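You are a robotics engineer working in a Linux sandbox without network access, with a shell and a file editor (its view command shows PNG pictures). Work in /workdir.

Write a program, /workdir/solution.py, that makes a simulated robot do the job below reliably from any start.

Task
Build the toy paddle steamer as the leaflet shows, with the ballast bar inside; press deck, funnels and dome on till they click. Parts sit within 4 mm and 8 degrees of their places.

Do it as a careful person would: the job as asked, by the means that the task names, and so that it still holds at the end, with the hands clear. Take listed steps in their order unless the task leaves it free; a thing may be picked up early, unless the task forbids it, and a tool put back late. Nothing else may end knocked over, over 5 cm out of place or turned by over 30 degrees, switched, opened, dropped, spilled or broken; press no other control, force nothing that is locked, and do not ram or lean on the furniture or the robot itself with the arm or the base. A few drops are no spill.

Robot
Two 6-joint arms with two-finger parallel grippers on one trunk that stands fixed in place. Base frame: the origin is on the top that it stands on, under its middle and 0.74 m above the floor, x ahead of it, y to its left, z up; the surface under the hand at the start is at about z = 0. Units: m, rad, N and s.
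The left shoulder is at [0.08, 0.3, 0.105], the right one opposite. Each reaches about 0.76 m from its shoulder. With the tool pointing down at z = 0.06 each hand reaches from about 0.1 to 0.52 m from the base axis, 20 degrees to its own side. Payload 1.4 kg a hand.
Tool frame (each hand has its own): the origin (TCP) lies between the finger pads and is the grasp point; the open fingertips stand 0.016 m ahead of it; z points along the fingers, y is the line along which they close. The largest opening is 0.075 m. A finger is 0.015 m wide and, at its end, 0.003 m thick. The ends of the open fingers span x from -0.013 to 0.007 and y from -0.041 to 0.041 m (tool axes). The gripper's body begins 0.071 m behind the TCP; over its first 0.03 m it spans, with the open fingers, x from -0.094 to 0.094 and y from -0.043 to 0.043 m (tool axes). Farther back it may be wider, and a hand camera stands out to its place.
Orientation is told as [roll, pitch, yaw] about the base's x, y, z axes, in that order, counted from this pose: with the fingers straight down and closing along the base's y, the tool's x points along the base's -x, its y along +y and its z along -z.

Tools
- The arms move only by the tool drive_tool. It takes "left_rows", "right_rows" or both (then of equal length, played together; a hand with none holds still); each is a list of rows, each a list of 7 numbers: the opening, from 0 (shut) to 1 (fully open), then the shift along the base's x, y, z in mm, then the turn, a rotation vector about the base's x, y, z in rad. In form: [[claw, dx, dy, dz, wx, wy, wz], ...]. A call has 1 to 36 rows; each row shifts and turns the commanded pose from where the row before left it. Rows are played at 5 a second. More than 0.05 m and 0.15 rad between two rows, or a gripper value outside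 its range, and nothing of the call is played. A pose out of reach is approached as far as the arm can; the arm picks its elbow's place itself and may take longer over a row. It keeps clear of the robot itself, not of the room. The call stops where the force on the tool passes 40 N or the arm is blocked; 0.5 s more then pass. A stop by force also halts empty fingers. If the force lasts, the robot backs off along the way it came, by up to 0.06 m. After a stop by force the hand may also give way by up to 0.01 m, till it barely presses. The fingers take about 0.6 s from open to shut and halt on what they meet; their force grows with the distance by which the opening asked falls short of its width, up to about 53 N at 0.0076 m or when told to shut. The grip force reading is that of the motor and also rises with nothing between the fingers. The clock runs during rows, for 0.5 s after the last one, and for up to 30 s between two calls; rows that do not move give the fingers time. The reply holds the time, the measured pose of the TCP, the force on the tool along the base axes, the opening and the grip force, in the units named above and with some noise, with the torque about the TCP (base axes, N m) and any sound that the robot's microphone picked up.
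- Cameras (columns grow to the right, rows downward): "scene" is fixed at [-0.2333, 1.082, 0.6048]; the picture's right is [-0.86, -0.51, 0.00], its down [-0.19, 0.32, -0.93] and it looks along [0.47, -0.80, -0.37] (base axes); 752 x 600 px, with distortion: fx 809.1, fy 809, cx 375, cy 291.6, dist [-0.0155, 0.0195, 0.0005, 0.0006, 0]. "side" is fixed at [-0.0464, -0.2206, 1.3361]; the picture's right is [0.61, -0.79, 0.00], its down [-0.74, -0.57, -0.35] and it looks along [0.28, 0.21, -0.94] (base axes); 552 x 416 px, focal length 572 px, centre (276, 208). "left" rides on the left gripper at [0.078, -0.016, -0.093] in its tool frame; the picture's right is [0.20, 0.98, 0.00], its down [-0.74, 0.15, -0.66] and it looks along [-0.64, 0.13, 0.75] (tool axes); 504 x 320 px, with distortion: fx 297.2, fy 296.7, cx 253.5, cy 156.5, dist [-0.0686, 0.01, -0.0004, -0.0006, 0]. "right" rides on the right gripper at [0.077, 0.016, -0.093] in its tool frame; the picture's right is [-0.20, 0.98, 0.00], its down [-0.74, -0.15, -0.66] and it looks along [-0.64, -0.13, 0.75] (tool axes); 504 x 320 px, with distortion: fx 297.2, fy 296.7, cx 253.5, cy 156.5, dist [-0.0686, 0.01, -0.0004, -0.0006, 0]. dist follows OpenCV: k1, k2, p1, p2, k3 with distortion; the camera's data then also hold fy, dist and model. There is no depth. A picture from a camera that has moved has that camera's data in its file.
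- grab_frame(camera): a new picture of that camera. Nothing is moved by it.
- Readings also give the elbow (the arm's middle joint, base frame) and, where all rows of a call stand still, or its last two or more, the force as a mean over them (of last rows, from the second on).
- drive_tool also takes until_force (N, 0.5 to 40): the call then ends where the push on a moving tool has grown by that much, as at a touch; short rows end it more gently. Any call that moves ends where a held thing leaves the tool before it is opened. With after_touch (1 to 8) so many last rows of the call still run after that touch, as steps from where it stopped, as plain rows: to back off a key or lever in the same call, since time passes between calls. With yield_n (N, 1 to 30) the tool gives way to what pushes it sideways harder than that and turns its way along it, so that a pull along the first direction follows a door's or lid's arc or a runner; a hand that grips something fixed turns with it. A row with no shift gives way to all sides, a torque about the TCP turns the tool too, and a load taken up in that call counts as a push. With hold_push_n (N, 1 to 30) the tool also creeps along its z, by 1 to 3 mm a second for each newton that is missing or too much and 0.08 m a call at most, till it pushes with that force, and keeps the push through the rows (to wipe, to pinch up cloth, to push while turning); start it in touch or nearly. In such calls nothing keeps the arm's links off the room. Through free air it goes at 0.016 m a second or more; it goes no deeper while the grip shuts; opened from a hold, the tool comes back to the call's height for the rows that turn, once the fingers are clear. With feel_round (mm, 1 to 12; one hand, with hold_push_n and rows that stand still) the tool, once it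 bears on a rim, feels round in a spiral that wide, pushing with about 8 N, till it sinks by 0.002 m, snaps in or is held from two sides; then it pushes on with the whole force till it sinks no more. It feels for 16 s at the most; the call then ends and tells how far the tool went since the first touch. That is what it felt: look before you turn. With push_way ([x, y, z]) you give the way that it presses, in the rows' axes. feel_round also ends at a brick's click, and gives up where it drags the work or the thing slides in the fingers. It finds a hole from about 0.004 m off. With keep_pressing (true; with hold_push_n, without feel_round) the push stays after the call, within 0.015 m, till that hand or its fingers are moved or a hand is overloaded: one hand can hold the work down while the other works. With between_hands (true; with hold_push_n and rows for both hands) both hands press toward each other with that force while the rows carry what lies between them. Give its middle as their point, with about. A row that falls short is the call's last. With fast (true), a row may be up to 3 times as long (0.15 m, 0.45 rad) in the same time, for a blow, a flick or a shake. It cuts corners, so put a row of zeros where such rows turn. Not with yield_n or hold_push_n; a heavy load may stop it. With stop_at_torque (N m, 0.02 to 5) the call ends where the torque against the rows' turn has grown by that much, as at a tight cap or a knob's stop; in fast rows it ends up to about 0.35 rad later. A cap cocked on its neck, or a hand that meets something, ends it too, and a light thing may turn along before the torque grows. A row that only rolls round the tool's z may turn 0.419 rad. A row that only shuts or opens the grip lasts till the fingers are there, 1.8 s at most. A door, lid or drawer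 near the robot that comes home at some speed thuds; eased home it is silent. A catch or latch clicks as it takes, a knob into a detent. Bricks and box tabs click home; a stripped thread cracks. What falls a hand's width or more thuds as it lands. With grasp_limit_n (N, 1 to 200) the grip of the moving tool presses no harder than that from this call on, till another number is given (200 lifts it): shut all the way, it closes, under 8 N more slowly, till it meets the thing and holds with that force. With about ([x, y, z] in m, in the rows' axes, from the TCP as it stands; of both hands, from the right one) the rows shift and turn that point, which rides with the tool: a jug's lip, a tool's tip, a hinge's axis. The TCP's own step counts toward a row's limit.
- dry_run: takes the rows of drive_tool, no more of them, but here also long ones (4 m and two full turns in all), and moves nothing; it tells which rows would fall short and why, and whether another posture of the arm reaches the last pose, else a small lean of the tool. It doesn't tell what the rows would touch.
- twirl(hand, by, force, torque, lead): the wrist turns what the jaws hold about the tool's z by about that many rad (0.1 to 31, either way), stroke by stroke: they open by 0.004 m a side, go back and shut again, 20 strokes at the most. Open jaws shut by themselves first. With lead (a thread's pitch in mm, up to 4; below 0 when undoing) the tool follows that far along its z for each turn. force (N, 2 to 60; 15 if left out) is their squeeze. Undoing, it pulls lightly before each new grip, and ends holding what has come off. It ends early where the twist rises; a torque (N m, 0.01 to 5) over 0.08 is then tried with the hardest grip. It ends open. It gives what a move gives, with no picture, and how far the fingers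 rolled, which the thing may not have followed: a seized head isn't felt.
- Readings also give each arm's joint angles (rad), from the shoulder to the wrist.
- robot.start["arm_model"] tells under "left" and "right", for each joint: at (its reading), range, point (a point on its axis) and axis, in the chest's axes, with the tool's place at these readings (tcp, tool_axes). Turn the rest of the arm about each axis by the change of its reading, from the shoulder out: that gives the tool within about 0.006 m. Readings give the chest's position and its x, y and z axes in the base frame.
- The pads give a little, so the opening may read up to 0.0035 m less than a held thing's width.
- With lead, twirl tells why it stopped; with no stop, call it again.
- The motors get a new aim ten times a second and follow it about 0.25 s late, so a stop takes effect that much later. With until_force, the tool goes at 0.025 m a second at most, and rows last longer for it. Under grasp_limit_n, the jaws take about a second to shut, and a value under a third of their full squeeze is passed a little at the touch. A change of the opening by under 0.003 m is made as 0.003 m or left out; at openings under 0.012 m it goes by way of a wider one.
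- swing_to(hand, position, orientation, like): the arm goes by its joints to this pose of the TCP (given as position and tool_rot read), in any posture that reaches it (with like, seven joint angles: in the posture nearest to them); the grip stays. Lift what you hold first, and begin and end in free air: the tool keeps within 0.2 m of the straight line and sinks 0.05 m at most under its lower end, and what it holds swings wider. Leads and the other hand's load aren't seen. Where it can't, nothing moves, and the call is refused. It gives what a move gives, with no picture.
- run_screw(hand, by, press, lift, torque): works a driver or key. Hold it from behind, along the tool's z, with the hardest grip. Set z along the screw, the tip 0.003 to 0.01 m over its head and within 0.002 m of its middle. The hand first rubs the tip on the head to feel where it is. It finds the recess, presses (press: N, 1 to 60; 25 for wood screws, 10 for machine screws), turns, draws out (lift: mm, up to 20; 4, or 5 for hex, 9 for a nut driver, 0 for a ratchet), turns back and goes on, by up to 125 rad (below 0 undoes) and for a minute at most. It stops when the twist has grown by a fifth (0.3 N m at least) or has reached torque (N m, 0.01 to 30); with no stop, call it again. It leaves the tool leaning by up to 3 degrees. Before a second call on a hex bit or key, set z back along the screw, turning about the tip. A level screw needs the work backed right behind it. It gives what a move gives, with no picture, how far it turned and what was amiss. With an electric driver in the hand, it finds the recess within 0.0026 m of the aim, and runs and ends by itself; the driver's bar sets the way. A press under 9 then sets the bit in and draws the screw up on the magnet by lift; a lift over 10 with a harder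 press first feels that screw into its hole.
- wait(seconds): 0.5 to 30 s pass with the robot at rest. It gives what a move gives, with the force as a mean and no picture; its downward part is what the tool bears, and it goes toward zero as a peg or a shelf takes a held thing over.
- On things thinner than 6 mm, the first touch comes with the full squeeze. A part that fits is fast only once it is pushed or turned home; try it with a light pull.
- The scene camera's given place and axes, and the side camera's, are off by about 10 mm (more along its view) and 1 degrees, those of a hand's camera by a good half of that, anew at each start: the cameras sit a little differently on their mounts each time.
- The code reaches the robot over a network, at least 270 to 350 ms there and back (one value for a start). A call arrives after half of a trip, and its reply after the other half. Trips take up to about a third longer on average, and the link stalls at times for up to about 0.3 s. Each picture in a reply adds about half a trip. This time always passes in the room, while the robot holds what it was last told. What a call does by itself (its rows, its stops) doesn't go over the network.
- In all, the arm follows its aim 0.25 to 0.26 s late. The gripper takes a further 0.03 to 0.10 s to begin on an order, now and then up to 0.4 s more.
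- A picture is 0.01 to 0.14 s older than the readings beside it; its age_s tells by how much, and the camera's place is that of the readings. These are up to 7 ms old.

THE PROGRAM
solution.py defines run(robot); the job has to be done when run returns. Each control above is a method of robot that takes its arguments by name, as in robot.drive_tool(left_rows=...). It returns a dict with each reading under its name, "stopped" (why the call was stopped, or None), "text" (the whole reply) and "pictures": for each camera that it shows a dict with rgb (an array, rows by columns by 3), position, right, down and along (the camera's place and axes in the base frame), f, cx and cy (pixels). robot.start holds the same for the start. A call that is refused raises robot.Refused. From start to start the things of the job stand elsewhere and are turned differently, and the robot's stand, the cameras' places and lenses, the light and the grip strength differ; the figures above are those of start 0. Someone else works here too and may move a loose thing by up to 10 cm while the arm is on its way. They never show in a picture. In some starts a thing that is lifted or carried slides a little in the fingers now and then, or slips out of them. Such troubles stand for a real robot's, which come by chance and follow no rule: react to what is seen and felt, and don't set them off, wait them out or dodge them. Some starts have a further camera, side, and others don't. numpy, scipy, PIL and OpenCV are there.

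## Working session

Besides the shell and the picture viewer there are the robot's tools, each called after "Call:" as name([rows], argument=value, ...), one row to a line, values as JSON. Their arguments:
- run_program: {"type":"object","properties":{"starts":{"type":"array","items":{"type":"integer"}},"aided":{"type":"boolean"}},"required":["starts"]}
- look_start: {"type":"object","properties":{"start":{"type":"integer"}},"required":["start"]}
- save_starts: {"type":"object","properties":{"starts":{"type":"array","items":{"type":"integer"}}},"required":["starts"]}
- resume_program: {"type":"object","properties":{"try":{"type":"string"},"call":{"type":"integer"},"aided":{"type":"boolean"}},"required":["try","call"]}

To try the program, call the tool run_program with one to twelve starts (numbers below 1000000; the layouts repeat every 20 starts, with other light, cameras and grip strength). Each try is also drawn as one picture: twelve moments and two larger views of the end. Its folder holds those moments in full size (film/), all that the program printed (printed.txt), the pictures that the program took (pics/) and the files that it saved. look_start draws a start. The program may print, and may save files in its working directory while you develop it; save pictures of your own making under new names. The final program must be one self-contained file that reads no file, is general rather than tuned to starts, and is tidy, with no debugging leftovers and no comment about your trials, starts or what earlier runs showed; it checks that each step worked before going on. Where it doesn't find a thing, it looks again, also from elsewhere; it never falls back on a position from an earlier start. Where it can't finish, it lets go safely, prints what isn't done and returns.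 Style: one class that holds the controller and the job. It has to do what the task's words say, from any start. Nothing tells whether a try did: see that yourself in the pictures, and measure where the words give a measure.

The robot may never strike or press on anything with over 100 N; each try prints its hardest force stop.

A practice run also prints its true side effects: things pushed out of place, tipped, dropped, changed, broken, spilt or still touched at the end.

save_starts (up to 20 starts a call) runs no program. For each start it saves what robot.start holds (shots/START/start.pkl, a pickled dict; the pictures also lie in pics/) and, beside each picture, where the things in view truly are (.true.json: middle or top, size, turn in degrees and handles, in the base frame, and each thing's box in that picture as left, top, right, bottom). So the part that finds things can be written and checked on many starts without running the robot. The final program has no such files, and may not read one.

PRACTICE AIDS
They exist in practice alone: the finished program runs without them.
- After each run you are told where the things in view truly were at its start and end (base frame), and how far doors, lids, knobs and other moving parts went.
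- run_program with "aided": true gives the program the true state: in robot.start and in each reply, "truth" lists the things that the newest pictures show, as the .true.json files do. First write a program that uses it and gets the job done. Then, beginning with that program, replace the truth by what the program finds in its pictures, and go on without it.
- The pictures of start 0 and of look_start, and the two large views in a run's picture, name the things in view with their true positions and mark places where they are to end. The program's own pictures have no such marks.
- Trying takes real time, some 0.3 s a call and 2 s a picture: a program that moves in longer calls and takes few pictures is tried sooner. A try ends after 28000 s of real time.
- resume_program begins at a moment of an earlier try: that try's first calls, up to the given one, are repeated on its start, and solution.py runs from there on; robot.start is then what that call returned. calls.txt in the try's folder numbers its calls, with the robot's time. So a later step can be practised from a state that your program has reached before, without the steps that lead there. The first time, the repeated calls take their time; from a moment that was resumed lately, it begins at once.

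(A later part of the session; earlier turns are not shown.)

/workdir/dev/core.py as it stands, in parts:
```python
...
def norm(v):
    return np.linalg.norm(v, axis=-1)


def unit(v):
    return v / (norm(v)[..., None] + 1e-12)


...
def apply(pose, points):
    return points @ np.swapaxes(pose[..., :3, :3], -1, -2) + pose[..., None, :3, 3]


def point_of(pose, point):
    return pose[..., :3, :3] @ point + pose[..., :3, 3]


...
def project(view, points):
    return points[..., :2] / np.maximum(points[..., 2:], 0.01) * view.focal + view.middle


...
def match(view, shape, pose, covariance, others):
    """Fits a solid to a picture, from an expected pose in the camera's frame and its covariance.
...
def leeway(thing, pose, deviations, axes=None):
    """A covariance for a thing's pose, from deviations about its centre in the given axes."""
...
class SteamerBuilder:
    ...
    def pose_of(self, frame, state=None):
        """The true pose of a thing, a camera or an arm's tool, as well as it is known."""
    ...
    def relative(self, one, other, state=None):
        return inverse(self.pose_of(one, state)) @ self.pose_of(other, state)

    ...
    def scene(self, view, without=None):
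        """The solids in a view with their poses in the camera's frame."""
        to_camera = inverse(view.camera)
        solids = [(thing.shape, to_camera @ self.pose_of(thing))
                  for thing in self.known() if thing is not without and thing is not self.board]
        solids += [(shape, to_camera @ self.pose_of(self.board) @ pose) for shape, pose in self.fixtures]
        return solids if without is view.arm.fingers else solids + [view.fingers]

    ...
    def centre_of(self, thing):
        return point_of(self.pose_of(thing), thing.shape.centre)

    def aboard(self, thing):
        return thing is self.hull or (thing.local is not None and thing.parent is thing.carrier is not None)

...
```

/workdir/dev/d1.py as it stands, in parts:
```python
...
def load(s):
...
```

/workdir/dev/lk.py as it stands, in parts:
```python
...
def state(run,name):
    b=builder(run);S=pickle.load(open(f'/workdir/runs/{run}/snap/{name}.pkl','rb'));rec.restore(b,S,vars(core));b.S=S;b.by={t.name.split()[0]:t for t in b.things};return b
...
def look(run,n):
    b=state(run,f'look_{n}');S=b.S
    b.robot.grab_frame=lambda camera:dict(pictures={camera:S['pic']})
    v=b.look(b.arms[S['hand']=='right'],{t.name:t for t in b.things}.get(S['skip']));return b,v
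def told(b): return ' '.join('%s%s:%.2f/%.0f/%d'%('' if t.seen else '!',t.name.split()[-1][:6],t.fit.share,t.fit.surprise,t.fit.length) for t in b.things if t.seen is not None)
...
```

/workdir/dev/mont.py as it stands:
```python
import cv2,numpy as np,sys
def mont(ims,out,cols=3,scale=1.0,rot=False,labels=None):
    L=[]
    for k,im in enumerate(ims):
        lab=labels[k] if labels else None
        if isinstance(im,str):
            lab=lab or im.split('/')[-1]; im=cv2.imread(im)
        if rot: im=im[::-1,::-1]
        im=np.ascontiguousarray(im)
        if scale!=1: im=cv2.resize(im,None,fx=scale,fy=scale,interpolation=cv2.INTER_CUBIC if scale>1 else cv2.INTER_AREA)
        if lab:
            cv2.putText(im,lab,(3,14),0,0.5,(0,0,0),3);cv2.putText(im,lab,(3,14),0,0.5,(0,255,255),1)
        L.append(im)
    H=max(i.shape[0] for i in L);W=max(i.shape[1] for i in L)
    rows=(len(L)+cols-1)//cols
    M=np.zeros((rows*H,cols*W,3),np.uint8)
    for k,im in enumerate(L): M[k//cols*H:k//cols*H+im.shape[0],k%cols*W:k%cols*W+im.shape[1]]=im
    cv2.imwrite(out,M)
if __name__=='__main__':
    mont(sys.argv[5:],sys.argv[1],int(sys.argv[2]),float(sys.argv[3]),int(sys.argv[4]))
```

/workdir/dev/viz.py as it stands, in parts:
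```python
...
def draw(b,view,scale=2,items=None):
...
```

Call:
run_program(starts=[0,21], aided=true)

```text
start 0: the program ran to its end; ended at 361 s after 280 calls; force stops 0; side effects: none; picture: runs/016_start0/film.png
truly, at the start (base frame, m): ballast bar middle [0.252, 0.201, 0.017], turned -133.0 degrees; paddle wheel middle [0.27, 0.279, 0.036], turned -90.0 degrees; toy cabin middle [0.376, 0.301, 0.023], turned -105.0 degrees; cabin roof middle [0.465, -0.12, 0.03], turned -90.0 degrees; toy wheelhouse middle [0.195, -0.141, 0.024], turned 127.0 degrees; toy lifebuoy middle [0.218, -0.215, 0.014], turned -42.0 degrees; toy barrel middle [0.424, -0.235, 0.022], turned 51.0 degrees; toy mast middle [0.275, -0.11, 0.049], turned -90.0 degrees; toy deck middle [0.465, 0.315, 0.04], turned -90.0 degrees; toy funnel middle [0.456, 0.179, 0.02], turned 143.0 degrees; toy funnel middle [0.433, 0.114, 0.02], turned 11.0 degrees; wheelhouse dome middle [0.513, -0.241, 0.018], turned 46.0 degrees; grey work board middle [0.365, 0.08, 0.02], turned -90.0 degrees; toy hull middle [0.345, 0.081, 0.037], turned -90.0 degrees; paddle steamer leaflet middle [0.615, 0.093, 0.133], turned -90.0 degrees; yellow t-shirt middle [0.324, 0.614, 0.032], its own corners (two of the hem, then the upper outer ends) [[0.235, 0.606, 0.002], [0.309, 0.619, 0.001], [0.368, 0.516, 0.001], [0.265, 0.69, 0.001]], the middle of its top edge [0.411, 0.591, 0.002], 22% lying open
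truly, at the end (base frame, m): ballast bar middle [0.252, 0.201, 0.017], turned -133.0 degrees; paddle wheel middle [0.27, 0.279, 0.036], turned -90.0 degrees; toy cabin middle [0.376, 0.301, 0.023], turned -105.0 degrees; cabin roof middle [0.465, -0.12, 0.03], turned -90.0 degrees; toy wheelhouse middle [0.195, -0.141, 0.024], turned 127.0 degrees; toy lifebuoy middle [0.218, -0.215, 0.014], turned -42.0 degrees; toy barrel middle [0.424, -0.235, 0.022], turned 51.0 degrees; toy mast middle [0.275, -0.11, 0.049], turned -90.0 degrees; toy deck middle [0.465, 0.315, 0.04], turned -90.0 degrees; toy funnel middle [0.456, 0.179, 0.02], turned 143.0 degrees; toy funnel middle [0.433, 0.114, 0.02], turned 11.0 degrees; wheelhouse dome middle [0.513, -0.241, 0.018], turned 46.0 degrees; grey work board middle [0.365, 0.08, 0.02], turned -90.0 degrees; toy hull middle [0.345, 0.081, 0.037], turned -90.0 degrees; paddle steamer leaflet middle [0.615, 0.093, 0.133], turned -90.0 degrees; yellow t-shirt middle [0.324, 0.614, 0.032], its own corners (two of the hem, then the upper outer ends) [[0.235, 0.606, 0.002], [0.309, 0.619, 0.001], [0.368, 0.516, 0.001], [0.265, 0.69, 0.001]], the middle of its top edge [0.411, 0.591, 0.002], 22% lying open

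start 21: the program ran to its end; ended at 371 s after 280 calls; force stops 0; side effects: none; picture: runs/016_start21/film.png
truly, at the start (base frame, m): ballast bar middle [0.411, 0.377, 0.017], turned 155.0 degrees; paddle wheel middle [0.22, 0.329, 0.036], turned -90.0 degrees; toy cabin middle [0.189, 0.443, 0.023], turned 118.0 degrees; cabin roof middle [0.415, -0.07, 0.03], turned -90.0 degrees; toy wheelhouse middle [0.284, -0.193, 0.028], turned 83.0 degrees; toy lifebuoy middle [0.152, -0.229, 0.01], turned 20.0 degrees; toy barrel middle [0.342, -0.203, 0.022], turned 156.0 degrees; toy mast middle [0.225, -0.06, 0.049], turned -90.0 degrees; toy deck middle [0.454, 0.451, 0.04], turned 175.0 degrees; toy funnel middle [0.397, 0.026, 0.02], turned 37.0 degrees; toy funnel middle [0.437, 0.145, 0.02], turned -95.0 degrees; wheelhouse dome middle [0.461, -0.237, 0.016], turned 97.0 degrees; grey work board middle [0.315, 0.13, 0.02], turned -90.0 degrees; toy hull middle [0.295, 0.131, 0.037], turned -90.0 degrees; paddle steamer leaflet middle [0.573, 0.107, 0.133], turned -90.0 degrees; yellow t-shirt middle [0.274, 0.664, 0.032], its own corners (two of the hem, then the upper outer ends) [[0.185, 0.656, 0.002], [0.259, 0.669, 0.001], [0.318, 0.566, 0.001], [0.215, 0.74, 0.001]], the middle of its top edge [0.361, 0.641, 0.002], 22% lying open
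truly, at the end (base frame, m): ballast bar middle [0.411, 0.377, 0.017], turned 155.0 degrees; paddle wheel middle [0.22, 0.329, 0.036], turned -90.0 degrees; toy cabin middle [0.189, 0.443, 0.023], turned 118.0 degrees; cabin roof middle [0.415, -0.07, 0.03], turned -90.0 degrees; toy wheelhouse middle [0.284, -0.193, 0.028], turned 83.0 degrees; toy lifebuoy middle [0.152, -0.229, 0.01], turned 20.0 degrees; toy barrel middle [0.342, -0.203, 0.022], turned 156.0 degrees; toy mast middle [0.225, -0.06, 0.049], turned -90.0 degrees; toy deck middle [0.454, 0.451, 0.04], turned 175.0 degrees; toy funnel middle [0.397, 0.026, 0.02], turned 37.0 degrees; toy funnel middle [0.437, 0.145, 0.02], turned -95.0 degrees; wheelhouse dome middle [0.461, -0.237, 0.016], turned 97.0 degrees; grey work board middle [0.315, 0.13, 0.02], turned -90.0 degrees; toy hull middle [0.295, 0.131, 0.037], turned -90.0 degrees; paddle steamer leaflet middle [0.573, 0.107, 0.133], turned -90.0 degrees; yellow t-shirt middle [0.274, 0.664, 0.032], its own corners (two of the hem, then the upper outer ends) [[0.185, 0.656, 0.002], [0.259, 0.669, 0.001], [0.318, 0.566, 0.001], [0.215, 0.74, 0.001]], the middle of its top edge [0.361, 0.641, 0.002], 22% lying open
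```

```bash
cd /workdir/dev; export OMP_NUM_THREADS=1; cat > m4.py <<'EOF'
import pickle,numpy as np,itertools,sys
for run in sys.argv[1:]:
  L=pickle.load(open(f'../runs/{run}/fr.pkl','rb'))
  for a in (0,1)[:2 if run==sys.argv[1] else 1]:
    print(run,a)
    for tag,g in itertools.groupby(L,lambda x:x[0][:3]):
        g=list(g)
        if tag[0]=='ramp':
            j=tag[1];q0=g[0][1][a][1]
            print(tag[1:],'lead0 %3.0f'%((g[0][1][a][0][0]-q0)[j]*1000),' '.join('%4.1f'%((x[1][a][2]-q0)[j]*1000*tag[2]) for x in g),'oth',((g[-1][1][a][2]-q0)*1000).round().astype(int))
        if tag[0]=='pulse':
            j=tag[1];print('P',tag[1:],' '.join('%.0f'%((x[1][a][2]-x[1][a][1])[j]*1000) for x in g))
EOF
python3 m4.py 016_start0 016_start21
```

```text
016_start0 0
(0, 1) lead0   3  0.1  0.6  0.9  3.6  3.6  6.2  9.0 12.0 12.2 16.9 16.9 21.3 21.3 21.3 25.0 26.5 oth [26  1 -1  0  0  0]
(0, -1) lead0  -1  2.0  2.5  3.2  3.6  3.9  6.4  6.8  9.3 11.3 14.0 14.0 16.0 16.2 18.7 20.7 23.3 oth [-23   0   0   0   0  -1]
(2, 1) lead0   8  1.9  1.6  9.1 10.6 16.7 20.9 22.9 22.5 22.9 22.9 36.1 34.8 37.0 36.2 36.2 34.7 oth [ 0  0 35  0 -1 -1]
(2, -1) lead0  -9 -0.2  1.5  0.9  1.1  2.8  2.1  5.6  7.1  8.1 14.4 15.0 16.2 15.4 17.7 25.6 24.6 oth [ -2  -1 -25  -1  -1   0]
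(3, 1) lead0   7  2.4  2.4  3.2  3.2  1.2  3.2  5.6  3.6  4.2 10.5 10.8 14.2 13.5 15.5 20.0 22.5 oth [ 2  0  0 23  0  0]
(3, -1) lead0  -4  1.0  1.0  3.4  1.8  1.8  2.1  2.1  6.5  8.7  9.1  9.3 11.2 11.0 12.6 18.4 19.3 oth [  1   1  -1 -19   1   0]
(4, 1) lead0   7 -0.0  0.0 -0.0 -0.0  4.5  6.1  6.1  8.9 10.8 10.8 13.9 16.5 16.5 20.0 21.0 21.0 oth [-2  2 -1  2 21  0]
(4, -1) lead0  -5  0.6  0.0  2.0  2.0  2.0  1.9  2.0  2.0  8.9  8.9  8.9 10.8 13.1 13.0 19.7 21.6 oth [  1   0   0  -1 -22  -1]
P (0, 1) -1 1 0 -1 2 -0 0 -1 1 -1 1 1 1 -2 1 -0 3 -1 1 -1 2 -3
P (0, 2) 0 -0 1 -0 0 -1 2 0 1 1 3 1 0 -1 3 -1 2 -3 2 -4 5 -5
P (3, 1) -2 -0 2 -2 2 0 -1 -1 2 -2 1 -1 2 1 2 -5 6 -9 6 -2 8 -10
P (3, 2) 0 1 1 -1 0 -1 1 -6 6 -4 2 -7 6 -4 5 -5 8 -8 9 -10 5 -12
P (4, 1) 0 -0 0 -0 0 0 2 -2 3 -1 2 -2 1 -1 5 -1 5 -5 7 -5 9 -8
P (4, 2) -0 -2 2 -2 2 -0 2 -0 2 -2 7 -3 9 -5 9 -9 11 -10 10 -9 9 -8
016_start0 1
(0, 1) lead0   3  1.3  2.2  2.5  3.3  4.8  8.1  9.8 11.7 13.5 16.0 18.1 20.4 23.0 24.2 25.6 27.3 oth [27 -1  1  0  0  1]
(0, -1) lead0  -2  3.2  3.2  4.1  4.6  4.6  4.6  6.7  8.1  9.8 12.2 14.5 17.9 19.7 22.1 25.8 28.7 oth [-29   0   1  -1   0  -1]
(2, 1) lead0   9  0.1  6.7  6.7  7.5  7.4  9.3 15.0 15.5 15.4 18.8 22.8 23.3 22.2 24.0 26.5 28.4 oth [-2  0 28  0 -3  0]
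(2, -1) lead0  -6 -0.0 -1.1 -1.1 -1.1 -0.5  4.0  4.5  7.3  8.5  6.0  8.5 15.2 14.3 14.9 14.9 22.3 oth [  2  -1 -22   0   1   1]
(3, 1) lead0   7  2.4  2.5  2.6  4.8  4.8  5.2 11.8 17.2 17.4 19.1 19.2 19.9 19.9 19.9 27.0 31.6 oth [-1  2 -2 32  0  0]
(3, -1) lead0  -5  1.3  1.3  0.5  0.6  0.6  0.6  7.9  9.8  9.8  9.8 13.3 16.6 17.6 15.5 20.7 24.9 oth [  1  -2   4 -25   2   2]
(4, 1) lead0   6  0.0  0.3  0.3  0.7  0.7  4.8  6.8  6.8  6.7 10.2 12.1 12.1 17.4 19.4 19.4 21.8 oth [-1  0  0  0 22  0]
(4, -1) lead0  -8 -0.0  1.9  2.0  1.9  6.4  6.4  5.4  5.4  9.8  9.8 13.6 12.7 17.1 19.0 22.8 23.1 oth [ -1   0   0   0 -23  -1]
P (0, 1) 0 0 1 -1 1 -1 -1 -1 1 -2 1 -0 1 1 2 -2 4 1 4 -1 6 -0
P (0, 2) 1 -1 -1 -0 2 0 3 -1 1 -0 2 -2 2 -0 4 -3 3 -4 6 -5 5 -5
P (3, 1) -1 0 0 -1 0 -4 2 -3 4 -0 6 -2 5 -5 4 -6 7 -5 5 -7 9 -4
P (3, 2) -0 -2 2 0 2 -7 7 -3 4 -6 2 -4 6 -7 6 -6 10 -7 11 -10 11 -10
P (4, 1) 1 -2 2 -3 3 -3 3 -1 1 -2 2 -2 0 -3 4 -2 7 -6 5 -8 7 -9
P (4, 2) 0 -1 2 -2 1 -2 3 -3 4 -3 3 -5 7 -6 7 -7 9 -7 10 -7 14 -12
016_start21 0
(0, 1) lead0   4  0.5  0.9  1.6  4.4  4.4  8.2  8.2  8.7 11.5 15.4 15.4 20.3 20.8 22.2 24.3 24.7 oth [25 -1  2 -1 -2 -1]
(0, -1) lead0  -2  2.1  2.7  3.1  3.4  3.4  3.4  4.2  8.1 12.0 12.8 14.1 15.6 19.4 22.9 22.9 24.1 oth [-24   1  -2   1   0   0]
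(2, 1) lead0   5  4.8  5.4  4.9  5.5  6.7  5.7  4.1  9.4  9.3 11.4 12.9 12.9 10.5 12.7 22.7 28.4 oth [ 0 -1 28 -3  0  0]
(2, -1) lead0  -6  0.7  0.6  0.6  0.6  0.6  0.7  2.8  3.9  3.9 13.7 13.6 16.9 19.0 19.5 19.5 21.6 oth [  0   2 -22   2  -1  -1]
(3, 1) lead0   7 -0.1 -0.1 -0.2  0.3  2.8  0.1  7.8 10.2  9.7  9.7 17.6 17.4 17.4 19.7 19.7 22.3 oth [-1  1 -1 22  1  0]
(3, -1) lead0  -5 -0.0 -0.3  3.8  3.8  3.8  3.6  3.4 13.5 13.1 13.1 13.1 13.3 21.6 22.9 22.6 22.7 oth [ -1   0  -1 -23   0   0]
(4, 1) lead0   8  1.9  1.9  1.9  1.9  4.5  8.3  8.3  8.3  7.4 11.7 11.7 14.6 16.5 16.5 20.9 19.7 oth [-2  1 -1  1 20  0]
(4, -1) lead0  -5 -0.0  2.5  2.5  2.5  2.5  2.5  5.3  6.9  6.9  6.9 11.7 13.0 15.2 15.2 19.0 18.3 oth [ -1   1  -2   3 -18  -1]
P (0, 1) -0 1 0 -0 -0 1 1 -1 -1 -1 1 -1 0 -0 0 -2 1 -1 -1 -0 3 -1
P (0, 2) 0 -3 -1 1 1 1 1 -0 -1 -1 1 0 1 -2 1 -2 3 -3 -0 -4 4 -3
P (3, 1) 3 -0 3 -1 0 0 3 0 5 -5 2 -3 2 -5 3 -5 8 -3 8 -6 14 -12
P (3, 2) -0 0 -0 0 -0 -3 5 -2 6 -1 5 -6 6 0 10 -3 8 -9 6 -17 15 -10
P (4, 1) -0 -0 -0 0 0 -0 0 0 2 -2 2 -0 4 -2 5 -5 5 -4 7 -6 6 -6
P (4, 2) 0 -2 2 -3 2 -1 1 0 2 -1 2 -2 3 -3 7 -7 8 -10 9 -9 8 -8
```

```bash
cd /workdir/dev; export OMP_NUM_THREADS=1; cat > er.py <<'EOF'
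"""er.py run...: error of the load relative to the hull, per part"""
from lk import *
np.set_printoptions(precision=1,suppress=True,linewidth=200,floatmode='fixed',sign=' ')
def looks(run): return sorted(int(f.split('_')[-1][:-4]) for f in glob.glob(f'../runs/{run}/snap/look_*'))
def true(b,t):
    L=[x for x in b.S['truth'] or [] if x['name']==rec.TN.get(t.name,t.name)]
    return np.array(min(L,key=lambda x:norm(b.centre_of(t)-x['centre']))['centre']) if L else None
if __name__=='__main__':
  for run in sys.argv[1:]:
    D={}
    for n in looks(run):
        b=state(run,f'look_{n}');arm=b.arms[b.S['hand']=='right']
        if not arm.load or len(D.get(arm.load.name,[]))>=6:continue
        b,v=look(run,n);p=arm.load;tp,th=true(b,p),true(b,b.hull)
        if tp is None or th is None:continue
        e=(b.centre_of(p)-tp)-(b.centre_of(b.hull)-th);ray=unit(b.centre_of(p)-v.camera[:3,3])
        T=b.relative(arm.camera,p);f=match(v,p.shape,T,leeway(p,b.pose_of(p),np.array([6,6,6,30,30,30])*.001),b.scene(v,p))
        free=norm(point_of(f.pose,p.shape.centre))-norm(point_of(T,p.shape.centre)) if f else np.nan
        D.setdefault(p.name,[]).append(np.r_[e*1000,e@ray*1000,ray,free*1000,b.state[arm.camera.slot][:3]*1000,arm.side])
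    for k,d in D.items():
        d=np.array(d);m=d.mean(0);print(run[4:],'%-12s'%k,'LR'[int(m[-1]<0)],len(d),'err',m[:3],'sd',d.std(0)[:3],'along %.1f'%m[3],'ray',m[4:7],'free %.1f'%m[7],'cam',m[8:11])
EOF
python3 er.py 015_start0 015_start21 015_start23 015_start26
```

```text
start0 ballast bar  L 6 err [-0.1 -1.0 -2.8] sd [ 0.3  0.6  0.4] along 2.9 ray [ 0.0 -0.6 -0.8] free 0.2 cam [-1.6  5.2 20.4]
start0 paddle wheel L 4 err [ 0.3  0.3  0.1] sd [ 0.3  0.2  0.2] along 0.0 ray [-0.1  0.5 -0.9] free 0.1 cam [-2.2  5.5 19.9]
start0 deck         L 4 err [ 0.4 -0.1 -0.9] sd [ 0.2  0.3  0.1] along 0.9 ray [ 0.2 -0.5 -0.8] free -0.1 cam [-2.2  5.4 19.9]
start0 lifebuoy     R 6 err [ 0.1 -0.2 -0.6] sd [ 0.2  0.3  0.5] along 0.6 ray [-0.2  0.2 -1.0] free -0.1 cam [ 3.8  2.8  4.8]
start0 barrel       R 6 err [ 0.4 -0.2 -2.4] sd [ 0.3  0.4  0.4] along 2.1 ray [ 0.2 -0.6 -0.8] free -1.2 cam [ 4.1  2.6  5.1]
start0 cabin        L 6 err [ 1.1 -0.3 -0.1] sd [ 0.4  0.3  0.2] along 0.4 ray [ 0.1 -0.6 -0.8] free 0.0 cam [-2.2  5.3 19.9]
start0 roof         R 3 err [ 0.4  0.0 -1.0] sd [ 0.5  0.3  0.5] along 0.6 ray [ 0.2  0.8 -0.5] free -0.1 cam [ 4.2  2.0  5.2]
start0 rear funnel  L 4 err [ 0.0 -0.1 -0.4] sd [ 0.1  0.2  0.4] along 0.3 ray [-0.1  0.5 -0.8] free 0.2 cam [-2.0  5.3 19.8]
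start0 front funnel L 5 err [-0.5  0.2 -0.3] sd [ 0.5  0.7  0.3] along -0.6 ray [ 0.6 -0.8  0.2] free 0.1 cam [-1.9  5.3 19.8]
start0 wheelhouse   R 6 err [-0.6  1.5 -0.9] sd [ 0.2  0.6  0.2] along 1.6 ray [ 0.2  0.8 -0.5] free -0.1 cam [ 4.2  2.1  5.2]
start0 dome         R 4 err [-1.0  0.2  0.4] sd [ 0.5  0.5  0.3] along -0.5 ray [ 0.4  0.7 -0.6] free -0.4 cam [ 4.2  2.1  5.2]
start0 mast         R 6 err [-0.7  0.6  0.3] sd [ 0.2  0.3  0.2] along 0.1 ray [-0.1  0.4 -0.9] free -0.1 cam [ 4.1  2.3  5.2]
start21 ballast bar  L 6 err [-0.4 -0.8 -2.6] sd [ 0.2  0.3  0.3] along 2.5 ray [ 0.0 -0.6 -0.8] free 1.1 cam [-0.7  6.6  7.1]
start21 paddle wheel L 4 err [-0.1 -0.7 -0.7] sd [ 0.4  0.4  0.2] along 0.2 ray [-0.1  0.5 -0.9] free 0.0 cam [-0.7  6.4  6.6]
start21 deck         L 4 err [ 0.2 -1.9 -0.9] sd [ 0.6  1.0  0.7] along 1.3 ray [-0.3 -0.3 -0.9] free -0.0 cam [-0.8  6.3  6.6]
start21 lifebuoy     L 6 err [ 1.4 -1.2 -1.0] sd [ 0.4  0.2  0.3] along 2.0 ray [ 0.8 -0.6 -0.1] free 1.0 cam [-0.8  6.3  6.5]
start21 barrel       R 1 err [-0.3  1.8 -1.8] sd [ 0.0  0.0  0.0] along 0.7 ray [ 0.1 -0.5 -0.9] free 1.2 cam [ 0.6 -1.3 -5.7]
start23 ballast bar  L 6 err [ 1.0 -0.1 -0.7] sd [ 0.2  0.6  0.6] along 1.2 ray [ 0.9  0.1 -0.4] free 0.0 cam [  0.2   0.5 -12.2]
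start26 ballast bar  L 3 err [ 1.3 -2.6 -2.7] sd [ 0.2  0.2  0.2] along 3.9 ray [ 0.2 -0.7 -0.7] free 3.9 cam [ -0.1  -4.7 -11.6]
start26 paddle wheel L 6 err [  6.6   6.0  20.0] sd [  3.4   3.4  10.2] along -18.5 ray [ 0.1 -0.6 -0.8] free 0.1 cam [ -0.2  -5.0 -11.9]
start26 deck         L 1 err [-1.2 -2.5  4.2] sd [ 0.0  0.0  0.0] along -4.6 ray [-0.1  0.3 -0.9] free 4.6 cam [  0.2  -5.3 -11.7]
```

```bash
cd /workdir/dev; export OMP_NUM_THREADS=1; cat viz.py; cat > zm.py <<'EOF'
"""zm.py run n[:name]...: zoom on a thing, raw and with its model"""
from lk import *
ims=[]
for a in sys.argv[1:]:
    if 'start' in a:run=a;continue
    n,*nm=a.split(':');b,v=look(run,int(n));t=b.by[nm[0]] if nm else v.arm.load;print(a,told(b))
    px=project(v,apply(b.relative(v.arm.camera,t),t.shape.corners));c=(px.max(0)+px.min(0))/2;r=int((px.max(0)-px.min(0)).max()/2+(int(nm[1]) if len(nm)>1 else 14))
    k=max(2,round(240/r))
    for th in ([],None):
        im=np.pad(draw(b,v,k,th),((400*k,400*k),(400*k,400*k),(0,0)));x,y=((c+400)*k).astype(int)
        ims.append(cv2.resize(im[y-r*k:y+r*k,x-r*k:x+r*k],(480,480),interpolation=cv2.INTER_AREA))
mont(ims,'../v/a.png',4,1,rot=True)
EOF
python3 zm.py 015_start0 129 304 015_start26 73 015_start21 260
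```

```text
import numpy as np,cv2
import core as C
from mont import mont
np.set_printoptions(precision=2,suppress=True,linewidth=200)
NAMES={'toy hull':'hull','toy deck':'deck','toy cabin':'cabin','cabin roof':'roof','toy wheelhouse':'wheelhouse','toy funnel':'funnel','wheelhouse dome':'dome','toy barrel':'barrel','toy lifebuoy':'lifebuoy','toy mast':'mast','paddle wheel':'paddle wheel','ballast bar':'ballast bar','grey work board':'work board'}
def draw(b,view,scale=2,items=None):
    im=cv2.resize(np.clip(view.rgb,0,255).astype(np.uint8)[...,::-1],None,fx=scale,fy=scale,interpolation=cv2.INTER_CUBIC)
    if items is None:
        items=b.scene(view)
        if b.board.local is not None:items=items+[(b.board.shape,C.inverse(view.camera)@b.pose_of(b.board))]
    for i,(m,T) in enumerate(items):
        E=C.outline(view,m,T,items[:i]+items[i+1:],step=3/scale)
        for u,v in ((E.pixels+0.5)*scale-0.5).round().astype(int): im[v,u]=(255,255,0) if im[v,u].mean()<150 else (255,0,120)
    return im
def centre(b,t,pose=None): return C.point_of(b.pose_of(t) if pose is None else pose,t.shape.centre)
def tilt(T): return np.degrees(np.arccos(np.clip(T[2,2],-1,1)))
def hits(view,shape,pose,others,scale=3,step=2):
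    """outline points coloured by whether they are matched: green yes, blue no"""
    im=cv2.resize(np.clip(view.rgb,0,255).astype(np.uint8)[...,::-1],None,fx=scale,fy=scale,interpolation=cv2.INTER_CUBIC)
    E=C.outline(view,shape,pose,others,step=step)
    if not len(E.points):return im
    p,s=C.edges_near(view,E,3);f=(s*np.exp(-.5*(p/.8)**2)).sum(1)
    px=((E.pixels+0.5)*scale-0.5).round().astype(int)
    for (u,v),g in zip(px,f): im[v:v+2,u:u+2]=(0,255,0) if g>0.4 else (255,120,0)
    lo=np.maximum(px.min(0)-25,0);hi=px.max(0)+25
    return im[lo[1]:hi[1],lo[0]:hi[0]]
129 hull:0.86/9/342 bar:0.85/4/99 funnel:0.73/6/91
304 hull:0.72/1/342 deck:0.95/8/158 barrel:0.57/2/101 roof:0.88/10/43 mast:0.58/4/101Traceback (most recent call last):
  File "/workdir/dev/zm.py", line 6, in <module>
    n,*nm=a.split(':');b,v=look(run,int(n));t=b.by[nm[0]] if nm else v.arm.load;print(a,told(b))
                           ~~~~^^^^^^^^^^^^
  File "/workdir/dev/lk.py", line 17, in look
    b=state(run,f'look_{n}');S=b.S
  File "/workdir/dev/lk.py", line 12, in state
    b=builder(run);S=pickle.load(open(f'/workdir/runs/{run}/snap/{name}.pkl','rb'));rec.restore(b,S,vars(core));b.S=S;b.by={t.name.split()[0]:t for t in b.things};return b
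                                 ~~~~^^^^^^^^^^^^^^^^^^^^^^^^^^^^^^^^^^^^^^^^^^^^^
FileNotFoundError: [Errno 2] No such file or directory: '/workdir/runs/015_start26/snap/look_73.pkl'
```

```bash
cd /workdir/dev; export OMP_NUM_THREADS=1; python3 zm.py 015_start0 129 304 015_start26 77 015_start21 260
```

```text
129 hull:0.86/9/342 bar:0.85/4/99 funnel:0.73/6/91
304 hull:0.72/1/342 deck:0.95/8/158 barrel:0.57/2/101 roof:0.88/10/43 mast:0.58/4/101
77 hull:0.90/18/273 bar:0.85/6/53 funnel:0.91/0/21
260 hull:0.92/5/221 deck:0.93/2/161 !barrel:0.45/1/72 funnel:0.70/1/84 mast:0.71/1/83
```

View /workdir/v/a.png

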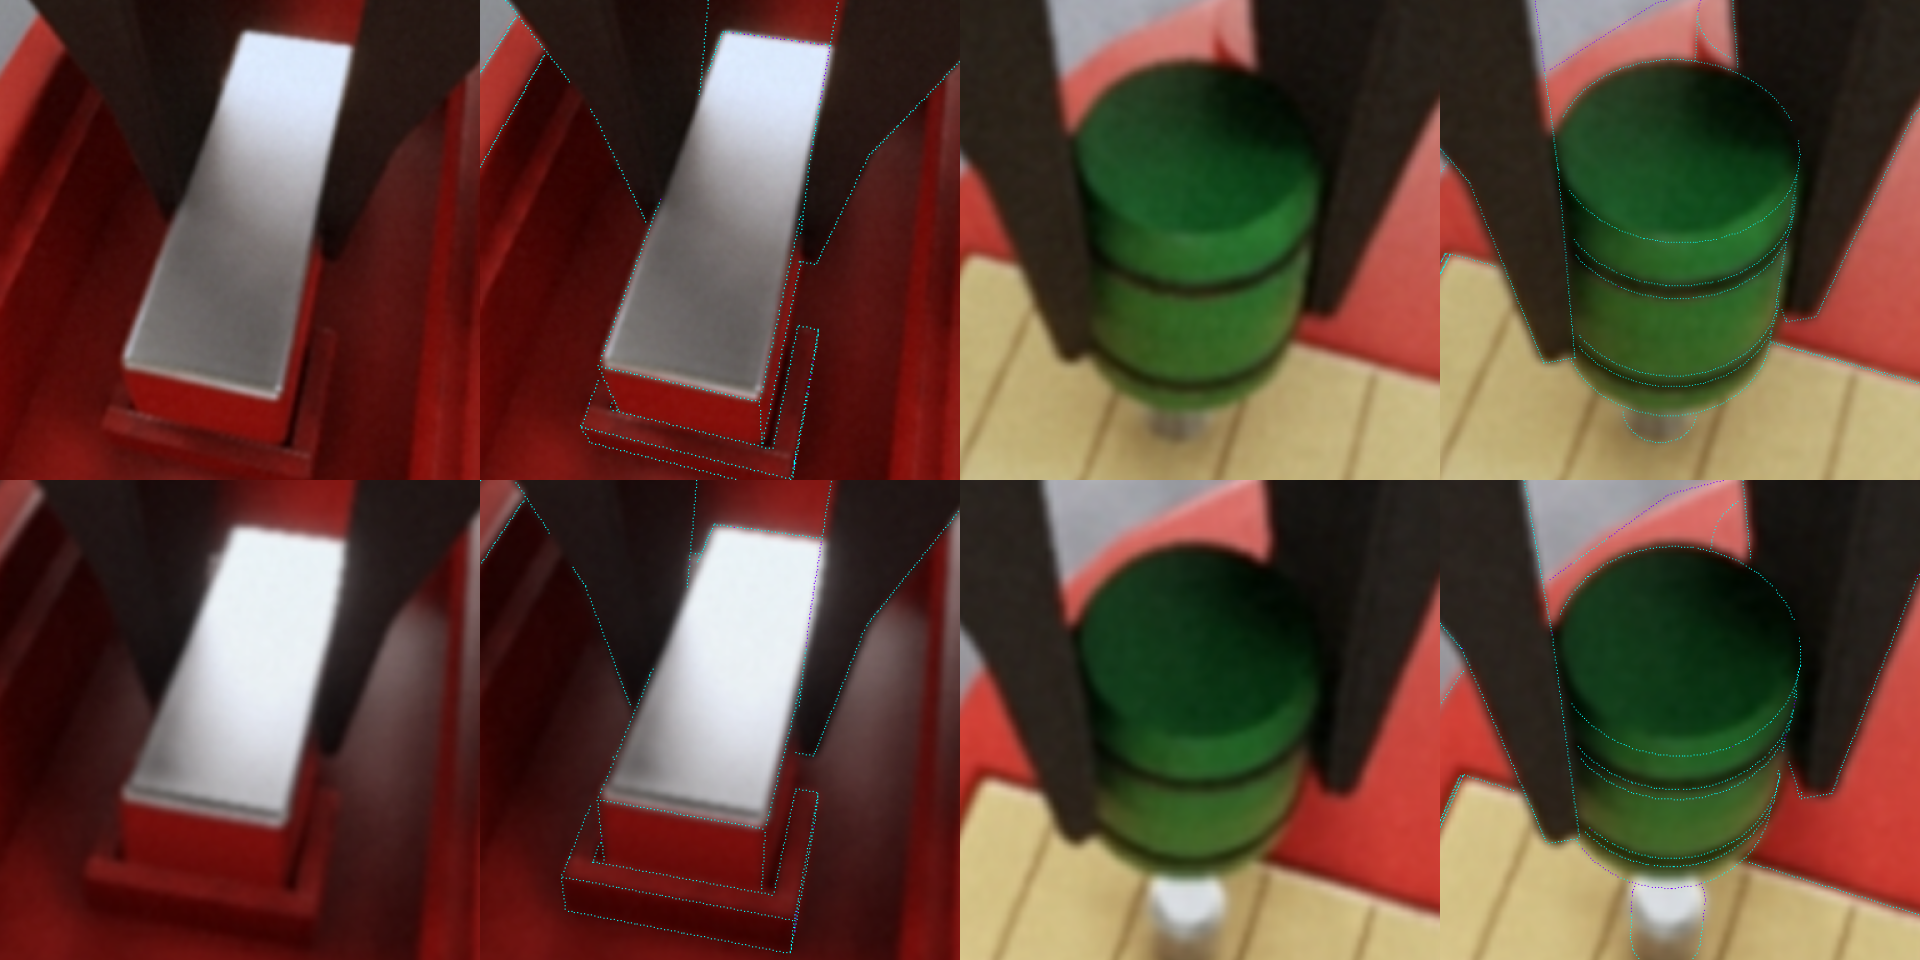

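```bash
cd /workdir/dev; export OMP_NUM_THREADS=1; sed -n 126,160p ../src/d_vision.py; sed -n 206,250p ../src/d_vision.py; python3 - <<'EOF'
import json,glob
for t in json.load(open(glob.glob('../shots/0/pics/*side.true.json')[0])) if 0 else []:pass
f=sorted(glob.glob('../shots/0/**/*.true.json',recursive=True))[-1];d=json.load(open(f));d=d if isinstance(d,list) else d.get('things',d)
print([(t['name'],t.get('size')) for t in d])
EOF
```

```text
def outline(view, shape, pose, others=(), step=3.0):
    """Points on the edges of a solid that the camera can see, `step` pixels apart."""
    eye = -pose[:3, 3] @ pose[:3, :3]
    facing = np.einsum("eki,ei->ek", shape.beside, eye - shape.ends[:, 0]) > 0
    ends = shape.ends[(facing[:, 0] != facing[:, 1]) | (shape.sharp & facing[:, 0])]
    lengths = norm(np.diff(project(view, apply(pose, ends)), axis=1)[:, 0]).clip(1e-9, 900)
    marks = np.r_[0, np.cumsum(lengths)]
    along = np.arange(step / 2, marks[-1], step)
    edge = np.searchsorted(marks, along) - 1
    tangents = ends[edge, 1] - ends[edge, 0]
    points = ends[edge, 0] + tangents * ((along - marks[edge]) / lengths[edge])[:, None]
    placed = apply(pose, points)
    shown = inside(view, project(view, placed)) & (placed[:, 2] > 0.03)
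    points, tangents, distance = points[shown], unit(tangents[shown]), placed[shown, 2]
    pixels, normals = pixels_and_normals(view, pose, points, tangents)

    probes = np.vstack([pixels + normals * offset for offset in (0, -0.6, 0.6, -2.5, 2.5)])
    met = cast(view, [(shape, pose), *others], rays_of(view, probes))
    depth, paint, normal, owner = [found.reshape(5, len(points), *found.shape[1:]) for found in met]
    folded = (normal[1] * normal[2]).sum(axis=1) < 0.8
    painted = (paint[1] != paint[2]) & (paint[1:3] != BULK).all(axis=0)
    hidden = (depth[0] < distance - 0.0003) | ((owner > 0) & (depth < distance - 0.003)).any(axis=0)
    stepped = np.abs(depth[1] - depth[2]) > 0.004
    keep = (painted | (folded | stepped) & (paint[1] != FINGER)) & ~hidden
    broad = paint[1:3] == paint[3:]
    mirrored = (paint[1:3] == STEEL).any(axis=0) & (paint[1:3] != GREY).all(axis=0)
    weights = np.where(painted & ~mirrored, 1, 0.4) * np.where(broad.all(axis=0), 1, 0.4)
    dark = np.isin(paint, (BLACK, HOLE)).astype(float)
    brighter = np.where(painted, dark[1] - dark[2], (normal[2] - normal[1]) @ view.camera[2, :3])
    return Record(points=points[keep], tangents=tangents[keep], pixels=pixels[keep],
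                  normals=normals[keep], paints=np.where(broad, paint[1:3], BULK)[:, keep],
                  weights=weights[keep], brighter=brighter[keep].round(),
                  outward=((owner[1] == 0) * 1.0 - (owner[2] == 0))[keep])


def edges_near(view, line, reach):
    """The strongest edges on a short line across each outline point: offsets and strengths."""
    offsets = np.arange(-reach - 1, reach + 2)
    pixels = np.float32(line.pixels[:, None] + line.normals[:, None] * offsets[:, None])
    right, down = [cv2.remap(slope, pixels, None, cv2.INTER_CUBIC) for slope in view.slopes]
    cos, sin = line.normals.T[:, :, None, None]
    rise = cos * right + sin * down
    across, along = norm(rise), norm(cos * down - sin * right)
    before, here, after = across[:, :-2], across[:, 1:-1], across[:, 2:]
    strength = edge_strength(here**2, along[:, 1:-1]**2) * ((here > before) & (here >= after))
    strength[rise[:, 1:-1, 0] * line.brighter[:, None] < 0] *= 0.15
    places = offsets[1:-1] + ((before - after) / np.minimum(before - 2 * here + after, -1e-6) / 2).clip(-1, 1)
    for paints, side in zip(line.paints, (-2, 2)):
        beside = line.pixels[:, None] + line.normals[:, None] * (places[..., None] + side)
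        strength = strength * look_up(view.paints, paints[:, None], cells_of(view, beside))
    strength = strength * np.sqrt(here / ((here * strength).max(axis=1, keepdims=True) + 1e-6)).clip(0, 1)
    best = np.argsort(-strength, axis=1)[:, :3]
    return np.take_along_axis(places, best, 1), np.take_along_axis(strength, best, 1)


def fine_match(view, line, pose, offset, stiffness, width, tries):
    """Pulls an outline onto the edges within about `width` pixels, from several starts at once.

    `offset` is how far the pose already is from the expected one, `stiffness` what draws it back.
    Shading makes a thing look a little fatter or thinner; that is a seventh unknown.
    """
    places, strengths = edges_near(view, line, int(3 * width))
    slopes = np.c_[pixel_slopes(view, pose, line), line.outward]
    offset, stiffness = np.r_[offset, 0], block_diag(stiffness, SWELLING**-2)
    loose = inverse(stiffness + 2 * slopes.T @ slopes / len(slopes) / width**2)
    steps = SCATTER[:tries, :6] @ np.linalg.cholesky(loose).T[:6]
    steps[0] = 0
    for blur in np.geomspace(0.8 * width, max(0.3 * width, 0.8), 7):
        misses = places - (steps @ slopes.T)[..., None]
        shares = strengths * np.exp(-0.5 * (misses / blur)**2)
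        found = shares.sum(axis=2)
        trust = 0.5 / blur * line.weights / (found + 0.15)
        information = (slopes.T * (trust * found)[:, None]) @ slopes
        pull = (trust * (shares * misses).sum(axis=2)) @ slopes - (offset + steps) @ stiffness
        steps = steps + np.linalg.solve(information + stiffness, pull[..., None])[..., 0]
    length = line.weights.sum()
    share = (strengths * np.exp(-0.5 * misses**2)).sum(axis=2).clip(0, 0.7) @ line.weights / (0.7 * length)
    surprise = ((offset + steps) @ stiffness * (offset + steps)).sum(axis=1)
    best = np.argmax(share - surprise / 200)
    told, mixed = information[best, :6, :6], information[best, 6, :6]
[('ballast bar', [0.06, 0.02, 0.016]), ('paddle wheel', [0.048, 0.08, 0.048]), ('toy cabin', [0.104, 0.046, 0.028]), ('cabin roof', [0.11, 0.052, 0.021]), ('toy wheelhouse', [0.032, 0.032, 0.038]), ('toy lifebuoy', [0.033, 0.033, 0.01]), ('toy barrel', [0.021, 0.021, 0.026]), ('toy mast', [0.016, 0.016, 0.08]), ('toy deck', [0.172, 0.058, 0.061]), ('toy funnel', [0.022, 0.022, 0.044]), ('toy funnel', [0.022, 0.022, 0.044]), ('wheelhouse dome', [0.038, 0.038, 0.018]), ('grey work board', [0.72, 0.3, 0.04]), ('toy hull', [0.289, 0.076, 0.056]), ('paddle steamer leaflet', [0.42, 0.193, 0.265]), ('yellow t-shirt', None)]
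```

```bash
cd /workdir/dev; export OMP_NUM_THREADS=1; grep -E "look.*inhand" ../runs/015_start0/log.txt | sed -E 's/.*#([0-9]+).*/\1/' | tr '\n' ' '; python3 zm.py 015_start0 603 641 687 275
```

```text
70 74 80 83 88 91 93 98 101 103 108 114 117 120 126 129 154 160 165 168 192 195 198 201 232 237 242 247 251 254 259 264 266 271 275 278 302 304 309 312 315 320 322 327 331 335 338 363 367 373 377 381 386 390 393 396 419 422 425 448 454 458 464 542 544 550 552 555 582 587 591 597 603 607 632 638 641 644 672 675 679 685 687 692 696 701 706 711 713 718 724 730 735 738 742 745 603 hull:0.87/1/148 roof:0.80/7/118 funnel:0.97/0/19 wheelh:0.84/1/187
641 hull:0.81/3/229 !wheel:0.41/0/22 deck:0.85/1/15 cabin:0.89/1/24 roof:0.54/3/86 funnel:0.93/0/19 wheelh:0.88/2/167 dome:0.79/1/71
687 hull:0.76/2/238 wheel:0.73/0/19 deck:0.95/0/24 cabin:0.81/0/17 roof:0.80/1/51 wheelh:0.90/1/24 dome:0.94/0/18 mast:0.60/5/70
275 hull:0.84/2/270 wheel:0.70/0/59 deck:0.86/1/234 lifebu:0.84/1/95 cabin:0.75/1/120
```

View /workdir/v/a.png

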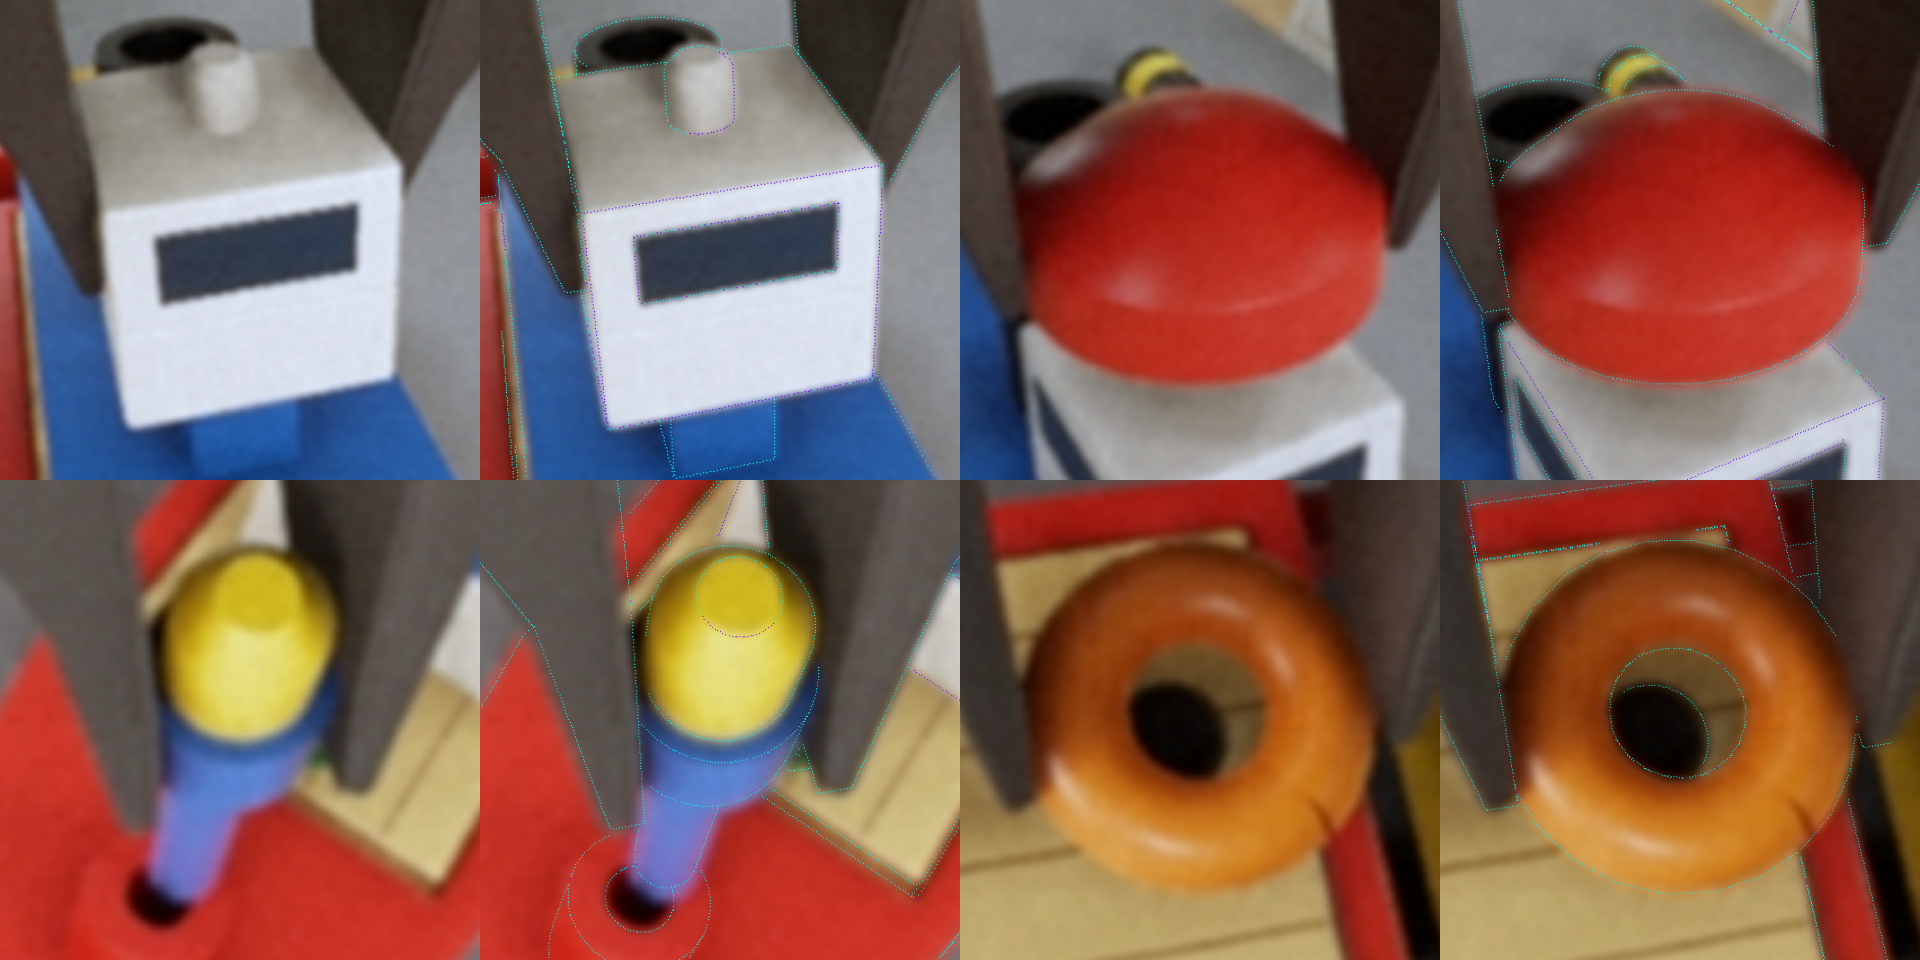

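```bash
cd /workdir/dev; export OMP_NUM_THREADS=1; cat > mf0.py <<'EOF'
"""collect close views per part"""
from er import *
import os
D={}
for run in sys.argv[1:]:
    for n in looks(run):
        if n<50:continue
        b,v=look(run,n);th=true(b,b.hull)
        for t in b.things:
            if t.seen is None or t.fit.length<45 or t.fit.share<0.4:continue
            tp=true(b,t)
            if tp is None:continue
            c=b.centre_of(t);ray=unit(c-v.camera[:3,3]);dist=None
            if norm(c-tp)>0.012:continue
            if th is not None and b.hull.seen and b.hull.fit.length>200 and t is not b.hull: dist=norm(c-v.camera[:3,3])-((c-tp)-(b.centre_of(b.hull)-th))@ray
            D.setdefault(t.name.split()[-1],[]).append(dict(run=run,n=n,name=t.name,pose=b.relative(v.arm.camera,t),dist=dist,held=t is v.arm.load,aboard=b.aboard(t),length=t.fit.length,share=t.fit.share))
pickle.dump(D,open('mf.pkl','wb'));print({k:(len(d),sum(x['dist'] is not None for x in d)) for k,d in D.items()})
EOF
time python3 mf0.py 015_start0 015_start21 015_start23 015_start26 011_start23 011_start26 010_start0; ls -d ../runs/*/snap | tr '\n' ' '
```

```text
{'hull': (258, 0), 'wheel': (73, 27), 'cabin': (60, 25), 'bar': (78, 68), 'funnel': (89, 36), 'deck': (93, 53), 'wheelhouse': (26, 5), 'lifebuoy': (28, 15), 'roof': (63, 35), 'dome': (11, 4), 'barrel': (44, 18), 'mast': (36, 32)}
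../runs/009_start0/snap ../runs/009_start21/snap ../runs/011_start0/snap ../runs/011_start21/snap ../runs/011_start23/snap ../runs/011_start26/snap ../runs/013_start26/snap ../runs/014_start26/snap ../runs/015_start0/snap ../runs/015_start21/snap ../runs/015_start23/snap ../runs/015_start26/snap 
real	1m21.614s
user	1m21.672s
sys	0m0.956s
```

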